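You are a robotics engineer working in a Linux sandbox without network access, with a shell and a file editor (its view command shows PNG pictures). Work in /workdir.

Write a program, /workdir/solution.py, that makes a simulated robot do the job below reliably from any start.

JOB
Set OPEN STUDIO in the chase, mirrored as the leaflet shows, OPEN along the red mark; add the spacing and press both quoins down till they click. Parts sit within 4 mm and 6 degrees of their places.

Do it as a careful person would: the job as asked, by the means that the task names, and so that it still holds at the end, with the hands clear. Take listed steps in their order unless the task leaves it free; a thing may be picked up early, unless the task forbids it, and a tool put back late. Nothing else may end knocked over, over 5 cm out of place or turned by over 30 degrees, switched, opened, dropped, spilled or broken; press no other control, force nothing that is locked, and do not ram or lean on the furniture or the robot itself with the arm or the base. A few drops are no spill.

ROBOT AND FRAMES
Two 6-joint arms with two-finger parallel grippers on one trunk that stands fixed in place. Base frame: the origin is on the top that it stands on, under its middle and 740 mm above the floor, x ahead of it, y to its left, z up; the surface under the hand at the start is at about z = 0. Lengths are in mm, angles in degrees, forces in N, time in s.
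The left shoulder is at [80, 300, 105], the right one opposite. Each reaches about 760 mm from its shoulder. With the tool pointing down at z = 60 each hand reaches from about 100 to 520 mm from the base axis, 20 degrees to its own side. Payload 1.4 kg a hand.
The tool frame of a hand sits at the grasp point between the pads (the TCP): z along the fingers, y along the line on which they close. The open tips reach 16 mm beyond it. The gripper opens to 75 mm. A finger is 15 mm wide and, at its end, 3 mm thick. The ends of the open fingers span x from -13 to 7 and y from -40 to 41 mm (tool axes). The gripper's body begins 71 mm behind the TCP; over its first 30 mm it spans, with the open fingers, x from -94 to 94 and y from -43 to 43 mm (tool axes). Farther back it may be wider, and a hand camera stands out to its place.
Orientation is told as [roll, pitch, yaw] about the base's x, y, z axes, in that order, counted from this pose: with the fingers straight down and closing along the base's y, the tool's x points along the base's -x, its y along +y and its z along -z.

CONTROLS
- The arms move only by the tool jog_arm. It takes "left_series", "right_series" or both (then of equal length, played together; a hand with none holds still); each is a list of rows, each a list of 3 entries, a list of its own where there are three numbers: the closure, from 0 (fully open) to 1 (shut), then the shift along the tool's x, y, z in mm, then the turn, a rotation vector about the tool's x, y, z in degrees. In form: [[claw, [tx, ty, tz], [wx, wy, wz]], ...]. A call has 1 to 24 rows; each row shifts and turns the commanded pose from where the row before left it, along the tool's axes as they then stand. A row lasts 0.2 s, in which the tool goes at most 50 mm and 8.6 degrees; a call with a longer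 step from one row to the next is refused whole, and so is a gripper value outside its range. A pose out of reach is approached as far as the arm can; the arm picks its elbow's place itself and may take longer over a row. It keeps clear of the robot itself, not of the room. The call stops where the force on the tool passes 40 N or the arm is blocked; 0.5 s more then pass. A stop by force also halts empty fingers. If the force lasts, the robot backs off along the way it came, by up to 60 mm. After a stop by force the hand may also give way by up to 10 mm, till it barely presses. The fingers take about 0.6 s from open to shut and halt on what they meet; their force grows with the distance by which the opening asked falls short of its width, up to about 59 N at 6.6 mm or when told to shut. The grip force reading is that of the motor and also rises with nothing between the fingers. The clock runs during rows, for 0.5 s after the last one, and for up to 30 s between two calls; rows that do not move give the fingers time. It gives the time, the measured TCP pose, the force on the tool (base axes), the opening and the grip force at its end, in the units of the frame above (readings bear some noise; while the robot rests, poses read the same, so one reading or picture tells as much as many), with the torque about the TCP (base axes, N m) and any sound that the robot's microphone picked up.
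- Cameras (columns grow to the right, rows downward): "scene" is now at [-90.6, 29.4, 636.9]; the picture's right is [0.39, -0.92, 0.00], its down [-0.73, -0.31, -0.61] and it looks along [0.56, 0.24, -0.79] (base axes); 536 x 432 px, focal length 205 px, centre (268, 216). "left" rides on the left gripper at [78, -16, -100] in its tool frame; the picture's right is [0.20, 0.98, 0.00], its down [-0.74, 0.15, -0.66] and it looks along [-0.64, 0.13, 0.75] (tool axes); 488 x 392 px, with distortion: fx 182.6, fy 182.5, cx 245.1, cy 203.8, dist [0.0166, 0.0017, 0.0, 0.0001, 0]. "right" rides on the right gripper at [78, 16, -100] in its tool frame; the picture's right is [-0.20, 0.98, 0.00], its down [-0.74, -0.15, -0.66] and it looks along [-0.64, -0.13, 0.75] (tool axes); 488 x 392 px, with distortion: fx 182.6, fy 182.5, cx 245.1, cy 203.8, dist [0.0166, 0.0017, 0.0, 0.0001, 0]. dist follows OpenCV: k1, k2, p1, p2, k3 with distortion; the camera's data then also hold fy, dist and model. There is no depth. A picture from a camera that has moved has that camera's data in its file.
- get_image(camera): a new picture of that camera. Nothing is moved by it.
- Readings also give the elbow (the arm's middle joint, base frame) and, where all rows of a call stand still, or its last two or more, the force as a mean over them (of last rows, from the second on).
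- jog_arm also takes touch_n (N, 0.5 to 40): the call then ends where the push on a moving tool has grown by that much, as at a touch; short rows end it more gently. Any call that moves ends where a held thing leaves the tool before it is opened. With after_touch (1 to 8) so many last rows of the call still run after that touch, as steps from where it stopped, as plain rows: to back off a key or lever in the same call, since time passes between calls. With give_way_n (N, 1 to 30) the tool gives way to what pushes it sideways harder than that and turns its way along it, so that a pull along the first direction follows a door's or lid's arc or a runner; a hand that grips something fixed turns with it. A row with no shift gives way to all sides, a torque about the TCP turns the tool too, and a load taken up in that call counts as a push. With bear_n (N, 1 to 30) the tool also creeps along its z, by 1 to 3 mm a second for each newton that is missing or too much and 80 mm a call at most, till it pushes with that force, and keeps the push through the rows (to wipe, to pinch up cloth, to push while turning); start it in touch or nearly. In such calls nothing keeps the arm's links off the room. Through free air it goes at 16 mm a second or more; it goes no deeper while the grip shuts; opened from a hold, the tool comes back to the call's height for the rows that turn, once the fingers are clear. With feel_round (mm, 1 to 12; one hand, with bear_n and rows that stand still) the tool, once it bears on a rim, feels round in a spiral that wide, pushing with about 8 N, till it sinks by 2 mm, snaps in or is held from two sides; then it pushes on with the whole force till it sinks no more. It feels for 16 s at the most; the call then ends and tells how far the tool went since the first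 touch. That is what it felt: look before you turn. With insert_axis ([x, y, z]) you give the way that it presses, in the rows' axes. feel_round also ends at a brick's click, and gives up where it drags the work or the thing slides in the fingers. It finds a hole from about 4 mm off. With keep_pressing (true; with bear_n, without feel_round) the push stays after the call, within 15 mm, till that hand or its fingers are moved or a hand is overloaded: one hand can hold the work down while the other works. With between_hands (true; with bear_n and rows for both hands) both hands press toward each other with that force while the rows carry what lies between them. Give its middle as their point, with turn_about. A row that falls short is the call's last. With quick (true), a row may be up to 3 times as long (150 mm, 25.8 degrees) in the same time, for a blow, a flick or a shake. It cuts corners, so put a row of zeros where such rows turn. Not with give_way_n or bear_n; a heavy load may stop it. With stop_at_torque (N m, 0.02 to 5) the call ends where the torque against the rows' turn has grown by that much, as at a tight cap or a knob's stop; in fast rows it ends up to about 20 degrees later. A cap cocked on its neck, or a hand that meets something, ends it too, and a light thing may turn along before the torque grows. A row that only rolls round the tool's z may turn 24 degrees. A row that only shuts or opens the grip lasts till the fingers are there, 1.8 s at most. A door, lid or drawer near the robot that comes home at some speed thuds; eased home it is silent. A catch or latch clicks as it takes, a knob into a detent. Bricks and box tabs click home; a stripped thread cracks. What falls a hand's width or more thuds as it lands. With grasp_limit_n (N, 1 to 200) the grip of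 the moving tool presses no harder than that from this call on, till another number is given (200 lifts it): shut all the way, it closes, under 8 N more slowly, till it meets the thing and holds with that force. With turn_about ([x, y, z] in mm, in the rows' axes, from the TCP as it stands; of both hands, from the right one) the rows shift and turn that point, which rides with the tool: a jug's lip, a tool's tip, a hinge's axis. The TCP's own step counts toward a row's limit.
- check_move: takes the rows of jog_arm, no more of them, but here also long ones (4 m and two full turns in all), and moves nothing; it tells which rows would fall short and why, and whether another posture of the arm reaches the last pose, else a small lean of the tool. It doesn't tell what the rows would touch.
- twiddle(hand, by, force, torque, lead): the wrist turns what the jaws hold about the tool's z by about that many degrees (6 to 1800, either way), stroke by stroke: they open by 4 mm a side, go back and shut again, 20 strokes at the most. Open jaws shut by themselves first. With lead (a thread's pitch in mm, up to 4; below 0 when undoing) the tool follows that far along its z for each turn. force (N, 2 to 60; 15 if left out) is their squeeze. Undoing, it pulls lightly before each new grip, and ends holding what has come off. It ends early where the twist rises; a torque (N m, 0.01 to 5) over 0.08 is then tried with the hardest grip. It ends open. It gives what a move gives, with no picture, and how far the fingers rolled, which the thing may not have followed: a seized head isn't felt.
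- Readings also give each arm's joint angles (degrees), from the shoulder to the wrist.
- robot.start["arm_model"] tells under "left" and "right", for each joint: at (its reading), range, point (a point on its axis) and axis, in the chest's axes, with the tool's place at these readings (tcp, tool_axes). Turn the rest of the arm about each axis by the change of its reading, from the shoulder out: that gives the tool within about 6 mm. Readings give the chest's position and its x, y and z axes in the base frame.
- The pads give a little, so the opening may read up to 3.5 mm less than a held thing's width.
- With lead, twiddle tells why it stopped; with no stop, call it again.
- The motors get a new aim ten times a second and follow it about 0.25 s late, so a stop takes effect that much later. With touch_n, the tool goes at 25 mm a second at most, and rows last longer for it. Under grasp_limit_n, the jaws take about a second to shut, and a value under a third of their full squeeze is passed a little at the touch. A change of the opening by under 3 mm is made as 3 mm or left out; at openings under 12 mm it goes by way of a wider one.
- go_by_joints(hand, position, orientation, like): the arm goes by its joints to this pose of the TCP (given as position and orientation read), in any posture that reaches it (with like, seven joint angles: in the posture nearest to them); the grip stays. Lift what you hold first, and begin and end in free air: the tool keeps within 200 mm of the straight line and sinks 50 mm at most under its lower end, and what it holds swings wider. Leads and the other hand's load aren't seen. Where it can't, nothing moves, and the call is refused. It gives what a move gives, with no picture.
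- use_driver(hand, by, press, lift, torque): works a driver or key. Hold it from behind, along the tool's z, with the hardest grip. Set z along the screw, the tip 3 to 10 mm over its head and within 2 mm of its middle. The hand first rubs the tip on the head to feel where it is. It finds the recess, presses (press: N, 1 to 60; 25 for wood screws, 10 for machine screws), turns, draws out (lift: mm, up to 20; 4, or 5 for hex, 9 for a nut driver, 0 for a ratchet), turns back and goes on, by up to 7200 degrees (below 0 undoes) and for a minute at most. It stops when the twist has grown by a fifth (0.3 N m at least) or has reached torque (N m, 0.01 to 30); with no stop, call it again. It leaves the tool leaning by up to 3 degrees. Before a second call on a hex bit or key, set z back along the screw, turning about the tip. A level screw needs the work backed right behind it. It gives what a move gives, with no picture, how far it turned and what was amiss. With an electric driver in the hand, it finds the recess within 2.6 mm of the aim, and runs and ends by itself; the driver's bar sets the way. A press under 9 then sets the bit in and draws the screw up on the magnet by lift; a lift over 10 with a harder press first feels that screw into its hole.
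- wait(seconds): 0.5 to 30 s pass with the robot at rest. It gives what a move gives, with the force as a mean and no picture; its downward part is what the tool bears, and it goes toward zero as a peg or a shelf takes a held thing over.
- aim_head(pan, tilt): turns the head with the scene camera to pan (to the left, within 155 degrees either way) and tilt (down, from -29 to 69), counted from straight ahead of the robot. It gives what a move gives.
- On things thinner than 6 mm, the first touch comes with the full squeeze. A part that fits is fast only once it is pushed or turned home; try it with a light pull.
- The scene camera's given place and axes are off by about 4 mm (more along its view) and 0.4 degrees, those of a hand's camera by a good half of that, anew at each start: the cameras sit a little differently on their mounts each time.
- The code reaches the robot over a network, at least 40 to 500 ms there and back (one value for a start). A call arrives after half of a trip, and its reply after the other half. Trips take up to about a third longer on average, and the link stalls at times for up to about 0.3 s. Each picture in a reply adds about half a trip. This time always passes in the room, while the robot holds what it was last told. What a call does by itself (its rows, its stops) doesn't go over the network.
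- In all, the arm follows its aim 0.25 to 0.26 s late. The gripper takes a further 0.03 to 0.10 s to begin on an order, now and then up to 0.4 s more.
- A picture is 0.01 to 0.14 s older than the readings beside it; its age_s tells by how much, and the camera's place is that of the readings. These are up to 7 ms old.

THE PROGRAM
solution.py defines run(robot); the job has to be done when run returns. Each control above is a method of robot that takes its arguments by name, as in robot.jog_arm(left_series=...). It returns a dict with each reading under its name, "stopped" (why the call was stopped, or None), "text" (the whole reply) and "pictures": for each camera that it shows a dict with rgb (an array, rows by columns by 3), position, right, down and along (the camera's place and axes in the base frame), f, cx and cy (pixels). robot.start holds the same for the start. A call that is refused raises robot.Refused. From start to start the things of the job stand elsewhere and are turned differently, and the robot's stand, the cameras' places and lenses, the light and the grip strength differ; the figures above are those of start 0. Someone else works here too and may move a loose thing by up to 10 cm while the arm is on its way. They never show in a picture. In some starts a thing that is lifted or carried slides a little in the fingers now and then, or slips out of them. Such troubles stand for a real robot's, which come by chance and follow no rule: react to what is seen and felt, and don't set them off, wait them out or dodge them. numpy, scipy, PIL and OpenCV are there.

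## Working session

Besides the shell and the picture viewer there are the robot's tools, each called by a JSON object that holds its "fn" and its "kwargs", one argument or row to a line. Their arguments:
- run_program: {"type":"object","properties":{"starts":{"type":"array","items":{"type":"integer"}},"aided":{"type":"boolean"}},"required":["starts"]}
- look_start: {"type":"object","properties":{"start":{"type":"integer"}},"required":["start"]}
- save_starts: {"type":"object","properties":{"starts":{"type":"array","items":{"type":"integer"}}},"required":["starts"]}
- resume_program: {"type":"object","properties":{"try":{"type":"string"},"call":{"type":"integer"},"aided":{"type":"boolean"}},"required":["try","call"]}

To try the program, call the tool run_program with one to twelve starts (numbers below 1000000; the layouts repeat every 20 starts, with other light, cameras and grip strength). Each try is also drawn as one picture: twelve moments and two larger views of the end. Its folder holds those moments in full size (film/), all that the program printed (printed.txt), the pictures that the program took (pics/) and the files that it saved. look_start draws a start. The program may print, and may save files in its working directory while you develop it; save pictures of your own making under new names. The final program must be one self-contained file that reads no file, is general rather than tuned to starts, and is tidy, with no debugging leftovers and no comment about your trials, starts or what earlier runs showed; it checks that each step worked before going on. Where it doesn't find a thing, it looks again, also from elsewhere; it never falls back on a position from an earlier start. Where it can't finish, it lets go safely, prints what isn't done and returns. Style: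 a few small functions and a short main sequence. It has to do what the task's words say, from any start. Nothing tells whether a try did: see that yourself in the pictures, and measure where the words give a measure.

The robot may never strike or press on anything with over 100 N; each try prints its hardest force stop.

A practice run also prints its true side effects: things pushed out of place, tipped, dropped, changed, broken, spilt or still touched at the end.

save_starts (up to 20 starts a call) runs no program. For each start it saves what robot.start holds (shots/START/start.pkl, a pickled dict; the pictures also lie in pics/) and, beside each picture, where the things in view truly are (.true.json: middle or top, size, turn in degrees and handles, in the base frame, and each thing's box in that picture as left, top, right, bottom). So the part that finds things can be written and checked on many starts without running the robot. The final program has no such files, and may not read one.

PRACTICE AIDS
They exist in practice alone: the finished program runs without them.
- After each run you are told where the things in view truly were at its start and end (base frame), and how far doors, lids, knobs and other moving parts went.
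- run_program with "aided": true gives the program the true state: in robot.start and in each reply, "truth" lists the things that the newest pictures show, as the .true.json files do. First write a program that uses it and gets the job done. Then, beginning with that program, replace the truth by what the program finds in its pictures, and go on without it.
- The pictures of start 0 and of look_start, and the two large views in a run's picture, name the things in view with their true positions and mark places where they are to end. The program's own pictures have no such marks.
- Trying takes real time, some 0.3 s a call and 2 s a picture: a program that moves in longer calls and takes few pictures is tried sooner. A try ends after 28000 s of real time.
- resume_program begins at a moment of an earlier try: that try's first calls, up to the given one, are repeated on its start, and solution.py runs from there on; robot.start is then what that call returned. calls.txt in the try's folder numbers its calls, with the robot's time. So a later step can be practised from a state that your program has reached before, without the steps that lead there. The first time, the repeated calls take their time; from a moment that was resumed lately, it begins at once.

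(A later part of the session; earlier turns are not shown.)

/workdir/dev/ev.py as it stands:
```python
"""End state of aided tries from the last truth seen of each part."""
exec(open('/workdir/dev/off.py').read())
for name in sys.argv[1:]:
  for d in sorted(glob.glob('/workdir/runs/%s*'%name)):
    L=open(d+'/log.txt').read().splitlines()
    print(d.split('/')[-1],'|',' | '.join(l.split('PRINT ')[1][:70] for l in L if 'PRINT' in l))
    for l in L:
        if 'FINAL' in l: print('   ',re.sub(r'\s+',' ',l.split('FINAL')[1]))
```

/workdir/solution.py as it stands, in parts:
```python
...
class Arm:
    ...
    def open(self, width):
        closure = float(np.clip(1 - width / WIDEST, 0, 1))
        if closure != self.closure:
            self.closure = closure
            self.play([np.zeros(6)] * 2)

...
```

{"fn": "run_program", "kwargs": {
  "starts": [21,69,59,53,55,54,52,40,42,46],
  "aided": false
}}

```text
start 21: the program ran to its end; ended at 1404 s after 1320 calls; force stops 0; side effects: none; picture: runs/025_start21/film.png
truly, at the start (base frame, mm): type chase middle [308.0, 197.0, 17.0], turned 50.0 degrees; blank spacing block middle [424.0, 362.0, 18.0], turned -65.0 degrees; letter o block middle [349.0, 39.0, 21.0], turned -149.0 degrees; letter p block middle [634.0, 295.0, 21.0], turned -118.0 degrees; letter e block middle [275.0, 480.0, 12.0], turned -65.0 degrees; letter n block middle [185.0, -87.0, 21.0], turned -135.0 degrees; blank spacing block middle [319.0, 426.0, 9.0], turned -62.0 degrees; letter s block middle [520.0, 484.0, 18.0], turned -61.0 degrees; letter t block middle [308.0, -24.0, 21.0], turned -124.0 degrees; letter u block middle [486.0, 318.0, 21.0], turned 24.0 degrees; letter d block middle [474.0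, 409.0, 21.0], turned 38.0 degrees; letter i block middle [477.0, 252.0, 21.0], turned -166.0 degrees; letter o block middle [402.0, 434.0, 17.0], turned -2.0 degrees; pale wooden reglet middle [209.0, 17.0, 18.0], turned -135.0 degrees; blue furniture bar middle [180.0, 47.0, 18.0], turned -135.0 degrees; long quoin middle [149.0, 77.0, 20.0], turned -135.0 degrees
truly, at the end (base frame, mm): type chase middle [309.0, 197.0, 17.0], turned 50.0 degrees; blank spacing block middle [238.0, 182.0, 22.0], turned 50.0 degrees; letter o block middle [284.0, 151.0, 25.0], turned -129.0 degrees; letter p block middle [288.0, 243.0, 25.0], turned 50.0 degrees; letter e block middle [272.0, 223.0, 25.0], turned 50.0 degrees; letter n block middle [254.0, 202.0, 25.0], turned 50.0 degrees; blank spacing block middle [322.0, 284.0, 22.0], turned -130.0 degrees; letter s block middle [362.0, 246.0, 25.0], turned -130.0 degrees; letter t block middle [346.0, 226.0, 25.0], turned 50.0 degrees; letter u block middle [329.0, 206.0, 25.0], turned 50.0 degrees; letter d block middle [310.0, 184.0, 25.0], turned 50.0 degrees; letter i block middle [298.0, 168.0, 25.0], turned 50.0 degrees; letter o block middle [306.0, 265.0, 25.0], turned 50.0 degrees; pale wooden reglet middle [300.0, 215.0, 22.0], turned 50.0 degrees; blue furniture bar middle [344.0, 178.0, 22.0], turned -129.0 degrees; long quoin middle [358.0, 166.0, 24.0], turned 50.0 degrees
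The forme is set and locked.

start 69: the program ran to its end; ended at 1918 s after 2241 calls; force stops 0; side effects: none; picture: runs/025_start69/film.png
truly, at the start (base frame, mm): type chase middle [272.0, 274.0, 17.0], turned 47.0 degrees; blank spacing block middle [358.0, 432.0, 9.0], turned 170.0 degrees; letter o block middle [410.0, 47.0, 21.0], turned 158.0 degrees; letter p block middle [564.0, 355.0, 21.0], turned 78.0 degrees; letter e block middle [390.0, 359.0, 21.0], turned -135.0 degrees; letter n block middle [187.0, -128.0, 17.0], turned 4.0 degrees; blank spacing block middle [465.0, 355.0, 18.0], turned -6.0 degrees; letter s block middle [516.0, 404.0, 21.0], turned -20.0 degrees; letter t block middle [299.0, -54.0, 21.0], turned 133.0 degrees; letter u block middle [523.0, 306.0, 21.0], turned -85.0 degrees; letter d block middle [464.0, 455.0, 21.0], turned -169.0 degrees; letter i block middle [601.0, 281.0, 21.0], turned 97.0 degrees; letter o block middle [436.0, 405.0, 21.0], turned -135.0 degrees; pale wooden reglet middle [151.0, -48.0, 18.0], turned 34.0 degrees; blue furniture bar middle [180.0, 47.0, 18.0], turned -135.0 degrees; long quoin middle [149.0, 77.0, 20.0], turned -135.0 degrees
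truly, at the end (base frame, mm): type chase middle [271.0, 275.0, 17.0], turned 47.0 degrees; blank spacing block middle [289.0, 361.0, 22.0], turned -133.0 degrees; letter o block middle [244.0, 231.0, 25.0], turned -133.0 degrees; letter p block middle [253.0, 322.0, 25.0], turned 47.0 degrees; letter e block middle [236.0, 303.0, 25.0], turned 47.0 degrees; letter n block middle [217.0, 283.0, 25.0], turned 47.0 degrees; blank spacing block middle [199.0, 263.0, 22.0], turned 47.0 degrees; letter s block middle [327.0, 321.0, 25.0], turned 47.0 degrees; letter t block middle [310.0, 303.0, 25.0], turned 47.0 degrees; letter u block middle [292.0, 283.0, 25.0], turned 47.0 degrees; letter d block middle [272.0, 262.0, 25.0], turned 47.0 degrees; letter i block middle [258.0, 247.0, 25.0], turned 47.0 degrees; letter o block middle [273.0, 343.0, 25.0], turned -133.0 degrees; pale wooden reglet middle [264.0, 293.0, 22.0], turned -133.0 degrees; blue furniture bar middle [306.0, 255.0, 22.0], turned 47.0 degrees; long quoin middle [319.0, 242.0, 24.0], turned 47.0 degrees
Setback: the fingers missed the N
Setback: the chase is not where it was
Setback: the blank is not in its place
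The forme is set and locked.

start 59: the program ran to its end; ended at 2364 s after 1733 calls; force stops 0; side effects: none; picture: runs/025_start59/film.png
truly, at the start (base frame, mm): type chase middle [261.0, 280.0, 16.0], turned -44.0 degrees; blank spacing block middle [487.0, 354.0, 18.0], turned -135.0 degrees; letter o block middle [356.0, 12.0, 21.0], turned 164.0 degrees; letter p block middle [614.0, 386.0, 19.0], turned 114.0 degrees; letter e block middle [390.0, 359.0, 21.0], turned -135.0 degrees; letter n block middle [188.0, -74.0, 21.0], turned 11.0 degrees; blank spacing block middle [362.0, 452.0, 9.0], turned -122.0 degrees; letter s block middle [441.0, 308.0, 21.0], turned -135.0 degrees; letter t block middle [252.0, -19.0, 21.0], turned -135.0 degrees; letter u block middle [414.0, 199.0, 21.0], turned -96.0 degrees; letter d block middle [310.0, 423.0, 12.0], turned -141.0 degrees; letter i block middle [528.0, 312.0, 21.0], turned -96.0 degrees; letter o block middle [555.0, 453.0, 18.0], turned 8.0 degrees; pale wooden reglet middle [262.0, -69.0, 18.0], turned 45.0 degrees; blue furniture bar middle [180.0, 47.0, 18.0], turned -135.0 degrees; long quoin middle [149.0, 77.0, 20.0], turned -135.0 degrees
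truly, at the end (base frame, mm): type chase middle [261.0, 282.0, 16.0], turned -44.0 degrees; blank spacing block middle [251.0, 354.0, 16.0], turned 136.0 degrees; letter o block middle [328.0, 280.0, 28.0], turned 136.0 degrees; letter p block middle [307.0, 299.0, 26.0], turned -44.0 degrees; letter e block middle [289.0, 317.0, 23.0], turned -44.0 degrees; letter n block middle [269.0, 336.0, 21.0], turned 136.0 degrees; blank spacing block middle [345.0, 262.0, 27.0], turned 136.0 degrees; letter s block middle [305.0, 225.0, 30.0], turned 136.0 degrees; letter t block middle [287.0, 243.0, 28.0], turned -44.0 degrees; letter u block middle [267.0, 262.0, 25.0], turned -44.0 degrees; letter d block middle [247.0, 281.0, 23.0], turned -44.0 degrees; letter i block middle [232.0, 296.0, 21.0], turned -44.0 degrees; letter o block middle [217.0, 310.0, 20.0], turned -44.0 degrees; pale wooden reglet middle [279.0, 289.0, 22.0], turned -44.0 degrees; blue furniture bar middle [238.0, 249.0, 22.0], turned -44.0 degrees; long quoin middle [226.0, 235.0, 24.0], turned -44.0 degrees
The forme is set and locked.

start 53: the program ran to its end; ended at 1917 s after 1793 calls; force stops 0; side effects: none; picture: runs/025_start53/film.png
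truly, at the start (base frame, mm): type chase middle [286.0, 228.0, 17.0], turned 121.0 degrees; blank spacing block middle [546.0, 553.0, 9.0], turned -70.0 degrees; letter o block middle [385.0, 15.0, 21.0], turned 34.0 degrees; letter p block middle [623.0, 386.0, 17.0], turned -48.0 degrees; letter e block middle [286.0, 459.0, 12.0], turned 37.0 degrees; letter n block middle [237.0, -112.0, 21.0], turned 62.0 degrees; blank spacing block middle [552.0, 418.0, 18.0], turned -135.0 degrees; letter s block middle [441.0, 308.0, 21.0], turned -135.0 degrees; letter t block middle [304.0, -53.0, 21.0], turned 103.0 degrees; letter u block middle [538.0, 303.0, 21.0], turned -135.0 degrees; letter d block middle [453.0, 409.0, 21.0], turned 70.0 degrees; letter i block middle [667.0, 305.0, 21.0], turned 72.0 degrees; letter o block middle [376.0, 455.0, 12.0], turned -146.0 degrees; pale wooden reglet middle [202.0, -24.0, 18.0], turned 68.0 degrees; blue furniture bar middle [180.0, 47.0, 18.0], turned -135.0 degrees; long quoin middle [149.0, 77.0, 20.0], turned -135.0 degrees
truly, at the end (base frame, mm): type chase middle [285.0, 228.0, 17.0], turned 121.0 degrees; blank spacing block middle [276.0, 156.0, 22.0], turned -59.0 degrees; letter o block middle [321.0, 189.0, 25.0], turned 121.0 degrees; letter p block middle [236.0, 223.0, 25.0], turned 121.0 degrees; letter e block middle [249.0, 201.0, 25.0], turned 121.0 degrees; letter n block middle [263.0, 177.0, 25.0], turned 121.0 degrees; blank spacing block middle [208.0, 269.0, 22.0], turned 121.0 degrees; letter s block middle [257.0, 294.0, 25.0], turned 121.0 degrees; letter t block middle [270.0, 272.0, 25.0], turned 121.0 degrees; letter u block middle [284.0, 249.0, 25.0], turned 121.0 degrees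; letter d block middle [299.0, 224.0, 25.0], turned 121.0 degrees; letter i block middle [310.0, 207.0, 25.0], turned 121.0 degrees; letter o block middle [221.0, 248.0, 25.0], turned 121.0 degrees; pale wooden reglet middle [266.0, 226.0, 22.0], turned 121.0 degrees; blue furniture bar middle [315.0, 256.0, 22.0], turned -59.0 degrees; long quoin middle [331.0, 265.0, 24.0], turned -59.0 degrees
Setback: the arm was stopped: stopped in row 10 (left hand): the held thing left the tool; the commanded pose is now the measured one
The forme is set and locked.

start 55: the program ran to its end; ended at 2166 s after 1854 calls; force stops 0; side effects: none; picture: runs/025_start55/film.png
truly, at the start (base frame, mm): type chase middle [287.0, 223.0, 17.0], turned 144.0 degrees; blank spacing block middle [487.0, 354.0, 18.0], turned -135.0 degrees; letter o block middle [424.0, 93.0, 21.0], turned 34.0 degrees; letter p block middle [682.0, 328.0, 17.0], turned 161.0 degrees; letter e block middle [370.0, 370.0, 21.0], turned -74.0 degrees; letter n block middle [128.0, -68.0, 16.0], turned -47.0 degrees; blank spacing block middle [308.0, 498.0, 9.0], turned 107.0 degrees; letter s block middle [430.0, 328.0, 21.0], turned 131.0 degrees; letter t block middle [378.0, 32.0, 21.0], turned -7.0 degrees; letter u block middle [595.0, 272.0, 21.0], turned 176.0 degrees; letter i block middle [542.0, 363.0, 21.0], turned -51.0 degrees; letter o block middle [315.0, 412.0, 12.0], turned 36.0 degrees; pale wooden reglet middle [209.0, 17.0, 18.0], turned -135.0 degrees; blue furniture bar middle [180.0, 47.0, 18.0], turned -135.0 degrees; long quoin middle [167.0, 83.0, 17.0], turned -137.0 degrees; short quoin middle [118.0, 129.0, 17.0], turned 135.0 degrees
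truly, at the end (base frame, mm): type chase middle [287.0, 224.0, 17.0], turned 144.0 degrees; blank spacing block middle [306.0, 154.0, 22.0], turned 144.0 degrees; letter o block middle [334.0, 202.0, 25.0], turned -36.0 degrees; letter p block middle [243.0, 200.0, 25.0], turned 144.0 degrees; letter e block middle [263.0, 185.0, 25.0], turned 144.0 degrees; letter n block middle [286.0, 169.0, 25.0], turned -36.0 degrees; blank spacing block middle [199.0, 231.0, 22.0], turned 144.0 degrees; letter s block middle [234.0, 274.0, 25.0], turned 144.0 degrees; letter t block middle [255.0, 259.0, 25.0], turned 144.0 degrees; letter u block middle [277.0, 243.0, 25.0], turned 144.0 degrees; letter d block middle [300.0, 226.0, 25.0], turned 144.0 degrees; letter i block middle [316.0, 214.0, 25.0], turned -36.0 degrees; letter o block middle [219.0, 217.0, 25.0], turned -36.0 degrees; pale wooden reglet middle [269.0, 214.0, 22.0], turned -36.0 degrees; blue furniture bar middle [303.0, 261.0, 22.0], turned -35.0 degrees; long quoin middle [314.0, 275.0, 24.0], turned -36.0 degrees
Setback: the fingers missed the N
The forme is set and locked.

start 54: the program ran to its end; ended at 1935 s after 1486 calls; force stops 0; side effects: none; picture: runs/025_start54/film.png
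truly, at the start (base frame, mm): type chase middle [332.0, 205.0, 17.0], turned -135.0 degrees; blank spacing block middle [544.0, 473.0, 14.0], turned -39.0 degrees; letter o block middle [389.0, 82.0, 21.0], turned -178.0 degrees; letter p block middle [637.0, 282.0, 21.0], turned 87.0 degrees; letter e block middle [409.0, 325.0, 21.0], turned 16.0 degrees; letter n block middle [223.0, -16.0, 21.0], turned -68.0 degrees; blank spacing block middle [347.0, 375.0, 14.0], turned 52.0 degrees; letter s block middle [317.0, 429.0, 12.0], turned 155.0 degrees; letter t block middle [315.0, -52.0, 21.0], turned 54.0 degrees; letter u block middle [640.0, 366.0, 17.0], turned 132.0 degrees; letter d block middle [467.0, 352.0, 21.0], turned 46.0 degrees; letter i block middle [605.0, 409.0, 16.0], turned -85.0 degrees; letter o block middle [447.0, 417.0, 21.0], turned 162.0 degrees; pale wooden reglet middle [183.0, 15.0, 18.0], turned 39.0 degrees; blue furniture bar middle [195.0, 161.0, 18.0], turned 139.0 degrees; long quoin middle [149.0, 77.0, 20.0], turned -135.0 degrees
truly, at the end (base frame, mm): type chase middle [333.0, 204.0, 17.0], turned -135.0 degrees; blank spacing block middle [405.0, 213.0, 22.0], turned 45.0 degrees; letter o block middle [329.0, 137.0, 25.0], turned -135.0 degrees; letter p block middle [349.0, 157.0, 25.0], turned -135.0 degrees; letter e block middle [367.0, 175.0, 25.0], turned -135.0 degrees; letter n block middle [387.0, 194.0, 25.0], turned 45.0 degrees; blank spacing block middle [311.0, 119.0, 22.0], turned 45.0 degrees; letter s block middle [275.0, 160.0, 25.0], turned -135.0 degrees; letter t block middle [293.0, 178.0, 25.0], turned -135.0 degrees; letter u block middle [312.0, 197.0, 25.0], turned -135.0 degrees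; letter d block middle [332.0, 218.0, 25.0], turned -135.0 degrees; letter i block middle [347.0, 232.0, 25.0], turned 45.0 degrees; letter o block middle [362.0, 247.0, 25.0], turned -135.0 degrees; pale wooden reglet middle [339.0, 186.0, 22.0], turned -135.0 degrees; blue furniture bar middle [299.0, 226.0, 22.0], turned -135.0 degrees; long quoin middle [286.0, 240.0, 24.0], turned 45.0 degrees
Setback: the blank keeps sliding
The forme is set and locked.

start 52: the program ran to its end; ended at 1651 s after 1060 calls; force stops 0; side effects: none; picture: runs/025_start52/film.png
truly, at the start (base frame, mm): type chase middle [332.0, 205.0, 17.0], turned -135.0 degrees; blank spacing block middle [487.0, 354.0, 18.0], turned -135.0 degrees; letter o block middle [405.0, 83.0, 21.0], turned -136.0 degrees; letter p block middle [520.0, 299.0, 21.0], turned -71.0 degrees; letter e block middle [354.0, 388.0, 17.0], turned 18.0 degrees; letter n block middle [270.0, -123.0, 17.0], turned 165.0 degrees; blank spacing block middle [532.0, 475.0, 14.0], turned 10.0 degrees; letter s block middle [446.0, 431.0, 21.0], turned 67.0 degrees; letter t block middle [346.0, -17.0, 21.0], turned -151.0 degrees; letter u block middle [645.0, 313.0, 21.0], turned -124.0 degrees; letter d block middle [533.0, 400.0, 21.0], turned -135.0 degrees; letter i block middle [637.0, 250.0, 18.0], turned 62.0 degrees; letter o block middle [407.0, 361.0, 21.0], turned 146.0 degrees; pale wooden reglet middle [209.0, 17.0, 18.0], turned -135.0 degrees; blue furniture bar middle [180.0, 47.0, 18.0], turned -135.0 degrees; long quoin middle [149.0, 77.0, 20.0], turned -135.0 degrees
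truly, at the end (base frame, mm): type chase middle [333.0, 204.0, 17.0], turned -135.0 degrees; blank spacing block middle [312.0, 119.0, 22.0], turned -135.0 degrees; letter o block middle [362.0, 248.0, 25.0], turned 45.0 degrees; letter p block middle [349.0, 157.0, 25.0], turned -135.0 degrees; letter e block middle [367.0, 175.0, 25.0], turned -135.0 degrees; letter n block middle [387.0, 194.0, 25.0], turned -135.0 degrees; blank spacing block middle [405.0, 213.0, 22.0], turned 45.0 degrees; letter s block middle [275.0, 160.0, 25.0], turned 45.0 degrees; letter t block middle [293.0, 178.0, 25.0], turned -135.0 degrees; letter u block middle [312.0, 197.0, 25.0], turned -135.0 degrees; letter d block middle [332.0, 217.0, 25.0], turned -135.0 degrees; letter i block middle [347.0, 232.0, 25.0], turned 45.0 degrees; letter o block middle [329.0, 136.0, 25.0], turned -135.0 degrees; pale wooden reglet middle [339.0, 186.0, 22.0], turned 45.0 degrees; blue furniture bar middle [299.0, 226.0, 22.0], turned 45.0 degrees; long quoin middle [286.0, 239.0, 24.0], turned 45.0 degrees
Setback: the arm was stopped: stopped in row 4 (left hand): the held thing left the tool; the commanded pose is now the measured one
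The forme is set and locked.

start 40: the program ran to its end; ended at 1740 s after 1278 calls; force stops 0; side effects: none; picture: runs/025_start40/film.png
truly, at the start (base frame, mm): type chase middle [297.0, 209.0, 17.0], turned -134.0 degrees; blank spacing block middle [329.0, 400.0, 9.0], turned 88.0 degrees; letter o block middle [394.0, 97.0, 21.0], turned 67.0 degrees; letter p block middle [628.0, 394.0, 14.0], turned 37.0 degrees; letter e block middle [390.0, 359.0, 21.0], turned -135.0 degrees; letter n block middle [228.0, -40.0, 21.0], turned 83.0 degrees; blank spacing block middle [339.0, 476.0, 9.0], turned 39.0 degrees; letter s block middle [470.0, 343.0, 21.0], turned 164.0 degrees; letter t block middle [335.0, 69.0, 21.0], turned 87.0 degrees; letter u block middle [526.0, 307.0, 21.0], turned 90.0 degrees; letter d block middle [524.0, 443.0, 21.0], turned 85.0 degrees; letter i block middle [650.0, 266.0, 19.0], turned -137.0 degrees; letter o block middle [412.0, 414.0, 21.0], turned 63.0 degrees; pale wooden reglet middle [209.0, 17.0, 18.0], turned -135.0 degrees; blue furniture bar middle [180.0, 47.0, 18.0], turned -135.0 degrees; long quoin middle [149.0, 77.0, 20.0], turned -135.0 degrees
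truly, at the end (base frame, mm): type chase middle [298.0, 208.0, 17.0], turned -134.0 degrees; blank spacing block middle [370.0, 217.0, 22.0], turned 46.0 degrees; letter o block middle [295.0, 140.0, 25.0], turned 46.0 degrees; letter p block middle [315.0, 161.0, 25.0], turned -134.0 degrees; letter e block middle [333.0, 179.0, 25.0], turned -134.0 degrees; letter n block middle [352.0, 199.0, 25.0], turned -134.0 degrees; blank spacing block middle [278.0, 122.0, 22.0], turned 46.0 degrees; letter s block middle [241.0, 163.0, 25.0], turned -134.0 degrees; letter t block middle [258.0, 181.0, 25.0], turned -134.0 degrees; letter u block middle [277.0, 201.0, 25.0], turned -134.0 degrees; letter d block middle [297.0, 221.0, 25.0], turned -134.0 degrees; letter i block middle [311.0, 236.0, 25.0], turned -134.0 degrees; letter o block middle [326.0, 251.0, 25.0], turned 46.0 degrees; pale wooden reglet middle [305.0, 190.0, 22.0], turned 46.0 degrees; blue furniture bar middle [264.0, 229.0, 22.0], turned 46.0 degrees; long quoin middle [251.0, 242.0, 24.0], turned 47.0 degrees
The forme is set and locked.

start 42: the program ran to its end; ended at 1625 s after 1328 calls; force stops 0; side effects: none; picture: runs/025_start42/film.png
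truly, at the start (base frame, mm): type chase middle [332.0, 205.0, 17.0], turned -135.0 degrees; blank spacing block middle [331.0, 444.0, 9.0], turned -79.0 degrees; letter o block middle [549.0, 231.0, 21.0], turned 30.0 degrees; letter p block middle [598.0, 369.0, 21.0], turned 41.0 degrees; letter e block middle [390.0, 390.0, 21.0], turned -47.0 degrees; letter n block middle [206.0, -65.0, 21.0], turned -135.0 degrees; blank spacing block middle [451.0, 437.0, 18.0], turned -146.0 degrees; letter s block middle [441.0, 308.0, 21.0], turned -135.0 degrees; letter t block middle [238.0, -22.0, 21.0], turned -120.0 degrees; letter u block middle [668.0, 315.0, 21.0], turned 13.0 degrees; letter i block middle [553.0, 363.0, 21.0], turned -137.0 degrees; letter o block middle [480.0, 350.0, 21.0], turned -131.0 degrees; pale wooden reglet middle [151.0, -114.0, 6.0], turned 148.0 degrees; blue furniture bar middle [180.0, 47.0, 18.0], turned -135.0 degrees; long quoin middle [176.0, 98.0, 17.0], turned -125.0 degrees; short quoin middle [138.0, 166.0, 13.0], turned 88.0 degrees
truly, at the end (base frame, mm): type chase middle [332.0, 205.0, 17.0], turned -135.0 degrees; blank spacing block middle [311.0, 120.0, 22.0], turned 45.0 degrees; letter o block middle [362.0, 248.0, 25.0], turned 45.0 degrees; letter p block middle [349.0, 157.0, 25.0], turned -135.0 degrees; letter e block middle [367.0, 175.0, 25.0], turned -135.0 degrees; letter n block middle [386.0, 195.0, 25.0], turned 45.0 degrees; blank spacing block middle [404.0, 213.0, 22.0], turned -135.0 degrees; letter s block middle [274.0, 161.0, 25.0], turned -135.0 degrees; letter t block middle [292.0, 179.0, 25.0], turned -135.0 degrees; letter u block middle [312.0, 198.0, 25.0], turned -135.0 degrees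; letter d block middle [332.0, 218.0, 25.0], turned -135.0 degrees; letter i block middle [346.0, 232.0, 25.0], turned -135.0 degrees; letter o block middle [328.0, 137.0, 25.0], turned -135.0 degrees; pale wooden reglet middle [339.0, 186.0, 22.0], turned -135.0 degrees; blue furniture bar middle [298.0, 227.0, 22.0], turned 45.0 degrees; long quoin middle [286.0, 240.0, 24.0], turned 45.0 degrees
The forme is set and locked.

start 46: the program ran to its end; ended at 1844 s after 1390 calls; force stops 0; side effects: none; picture: runs/025_start46/film.png
truly, at the start (base frame, mm): type chase middle [332.0, 205.0, 17.0], turned -135.0 degrees; blank spacing block middle [571.0, 458.0, 10.0], turned -170.0 degrees; letter o block middle [342.0, 37.0, 21.0], turned -101.0 degrees; letter p block middle [665.0, 340.0, 18.0], turned -11.0 degrees; letter e block middle [313.0, 437.0, 12.0], turned 47.0 degrees; letter n block middle [192.0, -132.0, 16.0], turned 132.0 degrees; blank spacing block middle [491.0, 470.0, 18.0], turned 137.0 degrees; letter s block middle [441.0, 328.0, 21.0], turned -19.0 degrees; letter t block middle [421.0, 103.0, 21.0], turned 109.0 degrees; letter u block middle [616.0, 401.0, 16.0], turned -163.0 degrees; letter d block middle [482.0, 375.0, 21.0], turned -26.0 degrees; letter i block middle [624.0, 261.0, 21.0], turned 173.0 degrees; letter o block middle [282.0, 485.0, 12.0], turned -50.0 degrees; pale wooden reglet middle [209.0, 17.0, 18.0], turned -135.0 degrees; blue furniture bar middle [180.0, 47.0, 18.0], turned -135.0 degrees; long quoin middle [149.0, 77.0, 20.0], turned -135.0 degrees
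truly, at the end (base frame, mm): type chase middle [333.0, 204.0, 17.0], turned -135.0 degrees; blank spacing block middle [405.0, 213.0, 22.0], turned -135.0 degrees; letter o block middle [362.0, 247.0, 25.0], turned 45.0 degrees; letter p block middle [349.0, 157.0, 25.0], turned -135.0 degrees; letter e block middle [367.0, 175.0, 25.0], turned -135.0 degrees; letter n block middle [387.0, 195.0, 25.0], turned -135.0 degrees; blank spacing block middle [311.0, 119.0, 22.0], turned -135.0 degrees; letter s block middle [275.0, 160.0, 25.0], turned 45.0 degrees; letter t block middle [293.0, 178.0, 25.0], turned -135.0 degrees; letter u block middle [312.0, 197.0, 25.0], turned -135.0 degrees; letter d block middle [332.0, 218.0, 25.0], turned -135.0 degrees; letter i block middle [347.0, 232.0, 25.0], turned -135.0 degrees; letter o block middle [329.0, 137.0, 25.0], turned -135.0 degrees; pale wooden reglet middle [339.0, 186.0, 22.0], turned 45.0 degrees; blue furniture bar middle [298.0, 226.0, 22.0], turned -135.0 degrees; long quoin middle [286.0, 239.0, 24.0], turned 45.0 degrees
The forme is set and locked.
```

```bash
cd /workdir && grep -l BUG runs/025_*/log.txt; python dev/ev.py 025_start69 | cut -c1-330; for s in 69 54; do echo == $s; grep -B4 -A5 "Setback: the [cb]" runs/025_start$s/log.txt | grep -v "move calls" | sed 's/stock views.*/stock/' | cut -c1-160; done; for d in runs/025_*; do echo $d $(grep -o "snap\|pop\|click\|thud\|crack" $d/log.txt | tr '\n' ' '); done
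```

```text
025_start69 | Setback: the fingers missed the N | Setback: the chase is not where it was | Setback: the blank is not in its place | The forme is set and locked.
     [-1.6 -0.2 0.3] [-0.7 -0.2 -0.6] [ 0.1 -1. 0.4] [-0.2 -1.2 0.2] [ 0.1 -1.6 1. ] [-1.1 -2.1 -0.7] [-0.2 0.1 0.1] [-0.7 0.9 -0.2] [-0.3 0.5 0.1] [-0.1 0.2 0.4] [-0.4 -0.2 0.5] [-0. -0.4 0.3] [ 0.3 -0.8 0.3] [0.6 0.3 0.6] [ 0. -0.3 0.5] [-0.5 -1.7 0.7]
== 69
[1345 c1601 r1623]   closed [ 1.3  0.8 -0.6] [ 1.8  0.7 -0.1] [ 1.7  0.5 -0.4] [1.5 0.4 0.1] [ 1.7  0.4 -0.1] [ 1.7  0.5 -0. ]
[1345 c1601 r1623] SET 13 blue bar refusals 13
[1345 c1602 r1625]   pick blue bar [173.4  43.7  18.2] y45 t0 s0.89 cost 1.4 spare 12 lean 0 pad [0. 0. 0.]
[1362 c1611 r1641]   held 16.3/17 seen [-0.3  0.6  0.1] s0.86
[1391 c1629 r1688] PRINT Setback: the chase is not where it was
[1448 c1676 r1744] stock
[1453 c1679 r1751] stock missing {}
[1453 c1679 r1751] SET 13 blue bar refusals 13
[1453 c1680 r1753]   pick blue bar [173.8  43.2  18.1] y44 t0 s0.87 cost 1.4 spare 12 lean 10 pad [0. 0. 5.]
[1474 c1693 r1773]   held 16.3/17 seen [ 0.5 -0.1  0.1] s0.83
--
[1823 c2164 r2202] PRESS 15
[1838 c2173 r2223]    ! None {'heard': 'snap'}
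[1847 c2180 r2233]     chase [-0.5  1.3  0.1 -6.2  0.3  0.1] [263.7 273.2   8.9] y47.1 t6.2
[1853 c2186 r2239]     chase [ 0.6  3.4  0.4  0.   0.2 -2.1] [261.2 275.1   8.9] y44.7 t6.2
[1853 c2186 r2239] PRINT Setback: the blank is not in its place
[1901 c2227 r2282] stock
[1901 c2227 r2282]     chase [ 0.9 -7.3 -0.4  6.2 -0.1  2.3] [266.9 270.5   9.3] y47.0 t0.3
[1904 c2230 r2286]     chase [-3.6  5.6  0.4 -6.4  0.3 -0.9] [260.3 271.8   9.7] y46.1 t6.4
[1907 c2233 r2289]     chase [ 2.2 -1.5 -0.1 -0.  -0.1  0.7] [263.  272.3   9.7] y46.8 t6.4
[1907 c2233 r2289]     NOT THERE blue bar [306.  255.2  27.7] y-132 t6 s0.55 seen blue bar [296.1 248.   27.6] y-134 t6 s0.75 exp 58
== 54
[279 c153 r547]   held 18.7/20 seen [-0.8 -0.5  0. ] s0.65
[290 c167 r565]   stop 4 after 50.0 slid [ 0.1 -2.7 15.2] s0.70
[304 c179 r584]   pick blank [348.9 378.8   9. ] y53 t0 s0.00 cost 2.0 spare 12 lean 0 pad [0. 0. 0.]
[319 c190 r595]   held 18.5/20 seen [0.4 6.2 0. ] s0.66
[351 c217 r639] PRINT Setback: the blank keeps sliding
[411 c261 r690] stock
[411 c261 r692] stock missing {}
[411 c261 r692] SET 0 blank refusals 0
[411 c263 r696]   pick blank [345.9 382.8   9.1] y59 t0 s0.71 cost 2.0 spare 12 lean 0 pad [0. 0. 0.]
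[436 c277 r712]   held 18.5/20 seen [-1.2  1.6  0. ] s0.67
runs/025_start21 snap snap
runs/025_start40 snap snap
runs/025_start42 snap snap
runs/025_start46 snap snap
runs/025_start52 snap snap
runs/025_start53 snap snap
runs/025_start54 snap snap
runs/025_start55 snap snap
runs/025_start59 snap snap
runs/025_start69 snap snap
```

```bash
cd /workdir; ls; cat dev/mk.sh; dev/mk.sh; wc -l solution.py; python -c "import ast;ast.parse(open('solution.py').read())"; sed -n 1,200p solution.py
```

```text
dev
log.txt
pics
runs
shots
solution.py
src
src_v1
src_v2
src_v3
src_v4
start0
tmp
#!/bin/bash
cd /workdir; cat src/s*.py "$@" > solution.py; python -m pyflakes solution.py 2>/dev/null; python -c "import solution"
1753 solution.py
"""Sets OPEN STUDIO in the chase, adds the spacing and presses both quoins home.

The left arm does the work. Things are found by fitting models of them to the pictures, and
the same pictures calibrate the arm. Lengths are in mm, angles in degrees, poses are 4x4.
"""
import itertools
import re
from collections import Counter
from contextlib import suppress

import cv2
import numpy as np
from numpy.lib.stride_tricks import sliding_window_view
from scipy.ndimage import gaussian_filter1d, map_coordinates
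from scipy.optimize import minimize

cv2.setNumThreads(1)


class Trouble(Exception):
    """A step did not work."""


class NoWay(Trouble):
    """The hand can't get to a pose without touching something."""


# ---------------------------------------------------------------- poses

X, Y, Z = range(3)
norm = np.linalg.norm


def shift(x=0, y=0, z=0):
    T = np.tile(np.eye(4), np.broadcast(x, y, z).shape + (1, 1))
    T[..., X, 3], T[..., Y, 3], T[..., Z, 3] = x, y, z
    return T


def spin(axis, degrees):
    a, i, j = np.radians(degrees), (axis + 1) % 3, (axis + 2) % 3
    T = np.tile(np.eye(4), np.shape(a) + (1, 1))
    T[..., i, i] = T[..., j, j] = np.cos(a)
    T[..., j, i], T[..., i, j] = np.sin(a), -np.sin(a)
    return T


def twist(d):
    """The pose that a shift d[:3] and a rotation vector d[3:] make."""
    T = shift(*d[:3])
    T[:3, :3] = cv2.Rodrigues(np.radians(np.array(d[3:], float)))[0]
    return T


def untwist(T):
    R = T[:3, :3]
    w = np.array([R[2, 1] - R[1, 2], R[0, 2] - R[2, 0], R[1, 0] - R[0, 1]]) / 2
    return np.r_[T[:3, 3], w * np.degrees(np.arctan2(norm(w), (R.trace() - 1) / 2)) / (norm(w) + 1e-12)]


def between(A, B):
    """B as seen from A."""
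    return np.linalg.inv(A) @ B


def carry(T, points):
    return np.asarray(points, float) @ np.swapaxes(T[..., :3, :3], -1, -2) + (T[:3, 3] if T.ndim == 2 else T[..., None, :3, 3])


def adjoint(T):
    """Turns a small motion of a frame into that of T, which rides on the frame."""
    R = T[:3, :3].T
    return np.block([[R, np.radians(R @ np.cross(np.eye(3), T[:3, 3]).T)], [np.zeros((3, 3)), R]])


def grid(*axes):
    return np.stack(np.meshgrid(*axes, indexing="ij"), -1).astype(float)


# ---------------------------------------------------------------- the left arm and its hand

SHOULDER, WRIST_TO_TCP = np.array([60, 300, 105]), np.array([44, 0, 166.3])
OFFSET, UPPER_ARM, FOREARM, WRIST, BEND = 20, 264, 252.2, 73.9, 13.76
JOINT_LOW, JOINT_HIGH = np.array([-140, -80, 22, -86, -84, -115]), np.array([140, 110, 165, 86, 84, 115])
DOWN = spin(Y, 180)
TIP, WIDEST = 16, 75
# A finger at several heights: z, the x of its back edge, its thickness. Its front lies at x = 6.5.
FINGER = np.array([(TIP, -7, 2.5), (10, -11, 3.3), (5, -14.5, 4.3), (-5, -22, 6), (-15, -29, 8.2), (-30, -39, 15),
                   (-52, -55, 23), (-70, -55, 24)])


def forward(q):
    q = np.moveaxis(q, -1, 0)
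    return (shift(*SHOULDER) @ spin(Z, q[0]) @ shift(OFFSET) @ spin(Y, q[1]) @ shift(z=UPPER_ARM)
            @ spin(Y, q[2] - BEND) @ shift(z=FOREARM) @ spin(Y, q[3] + BEND) @ shift(z=WRIST)
            @ spin(X, q[4]) @ spin(Z, q[5]) @ shift(*WRIST_TO_TCP))


def backward(T):
    """The joint angles for a pose of the tool; out of reach the elbow comes out straight."""
    x, y, z = np.moveaxis(T[..., :3, 3] - T[..., :3, :3] @ WRIST_TO_TCP - SHOULDER, -1, 0)
    azimuth = np.arctan2(y, x)
    M = spin(Z, -np.degrees(azimuth)) @ T
    pitch = np.arctan2(M[..., 0, 2], M[..., 2, 2]) % (2 * np.pi)
    r, z = np.hypot(x, y) - OFFSET - WRIST * np.sin(pitch), z - WRIST * np.cos(pitch)
    elbow = np.arccos(np.clip((r * r + z * z - UPPER_ARM ** 2 - FOREARM ** 2) / (2 * UPPER_ARM * FOREARM), -1, 1))
    shoulder = np.arctan2(r, z) - np.arctan2(FOREARM * np.sin(elbow), UPPER_ARM + FOREARM * np.cos(elbow))
    elbow = elbow + np.radians(BEND)
    return np.degrees(np.stack([azimuth, shoulder, elbow, pitch - shoulder - elbow, -np.arcsin(M[..., 1, 2]),
                                np.arctan2(M[..., 1, 0], M[..., 1, 1])], -1))


def read_pose(reply):
    roll, pitch, yaw = reply["left_orientation"]
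    return shift(*reply["left_position"]) @ spin(Z, yaw) @ spin(Y, pitch) @ spin(X, roll) @ DOWN


def finger_points(opening, side):
    return np.array([(x, side * (opening / 2 + y), z) for z, back, thick in FINGER
                     for x in np.linspace(back, 6.5, 3) for y in (0, thick)])


class Calibration:
    """Where the tool truly is for given motor angles: joint offsets and small shifts of base and tool."""
    MEAN = np.r_[np.zeros(10), -0.9, np.zeros(7)]
    SIGMA = np.r_[1, 1, 1.5, 4, 3, 3, 20, 8, 12, .4, .4, .1, 1.5, 1.5, 1.5, .3, .3, .3]

    def __init__(self, values=MEAN):
        self.values = values
        self.base, self.tool = twist(values[6:12]), twist(values[12:])

    def pose(self, q):
        return self.base @ forward(q + self.values[:6]) @ self.tool

    def joints(self, T):
        return backward(between(self.base, T) @ np.linalg.inv(self.tool)) - self.values[:6]

    def slack(self, T):
        """Degrees left to the nearest joint limit; below 0 where the pose is out of reach."""
        q = self.joints(T)
        return np.min([np.minimum(a - JOINT_LOW, JOINT_HIGH - a).min(-1) for a in (q, backward(T))], 0)


# ---------------------------------------------------------------- models of the things

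# Colours of a face that looks up and of one that looks sideways in the shade.
PAINT = {"floor": [(165, 165, 168)] * 2, "steel": [(112, 113, 117), (52, 54, 57)], "red": [(185, 88, 83)] * 2,
         "board": [(120, 120, 120), (75, 75, 75)], "table": [(130, 105, 83)] * 2, "paper": [(200, 198, 180)] * 2,
         "wood": [(178, 148, 95), (115, 84, 48)], "ink": [(72, 69, 66), (45, 42, 38)],
         "brass": [(200, 180, 100), (95, 70, 30)], "rib": [(140, 128, 80), (50, 40, 22)],
         "blank": [(132, 102, 82), (70, 54, 43)], "reglet": [(205, 190, 155), (130, 104, 70)],
         "blue": [(90, 128, 176), (28, 42, 68)]}
BOARD_TOP, FLOOR, WALL, INSIDE = 9, 4.6, 16, (85, 66)


def shades(paint):
    """The colours of an upward and a sideways face, with the latter in the shade and in the light."""
    top, side = np.array(PAINT[paint], "f")
    return np.r_[top, top], np.r_[side, .3 * side + .65 * top]


def rectangle(a, b, x=0, y=0):
    return [(x - a, y - b), (x + a, y - b), (x + a, y + b), (x - a, y + b)]


def arc(x, y, a, b, start, end, n=9, squareness=1):
    t = np.radians(np.linspace(start, end, n))
    u, v = (np.sign(w) * np.abs(w) ** squareness for w in (np.cos(t), np.sin(t)))
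    return list(zip(x + a * u, y + b * v))


def edge_points(lines, step=2):
    """Rows of a point and a direction along straight lines."""
    rows = []
    for a, b in np.array(lines, float):
        n = max(1, round(norm(b - a) / step))
        rows += [np.r_[a + (b - a) * (i + .5) / n, (b - a) / norm(b - a)] for i in range(n)]
    return np.array(rows)


def ring(polygon, z):
    return [((*a, z), (*b, z)) for a, b in zip(polygon, polygon[1:] + polygon[:1])]


class Shape:
    """Painted boxes, the edges worth looking for, and flat marks at one level."""

    def __init__(self, boxes, lines, marks=(), level=0, ink="ink", step=2):
        self.boxes = [(np.array(lo, float), np.array(hi, float), shades(paint)) for lo, hi, paint in boxes]
        self.edges = edge_points(lines + [line for mark in marks for line in ring(mark, level)], step)
        self.half = np.max([hi for _, hi, _ in self.boxes], 0)
        self.radius, self.level, self.ink, self.mask = norm(self.half) + 3, level, shades(ink), None
        if marks:
            self.half[Z] = max(self.half[Z], level)
            self.mask = np.zeros((self.half[[Y, X]] * 16).astype(int) + 3, np.uint8)
            cv2.fillPoly(self.mask, [((mark + self.half[:2]) * 8 + 1.5).astype(np.int32) for mark in map(np.array, marks)], 1)
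        self.solids = [(lo, hi) for lo, hi, _ in self.boxes] if len(boxes) > 2 else [(-self.half, self.half)]


def block(size, paint, marks=(), relief=0, taper=(0, 0), step=2, ink="ink"):
```

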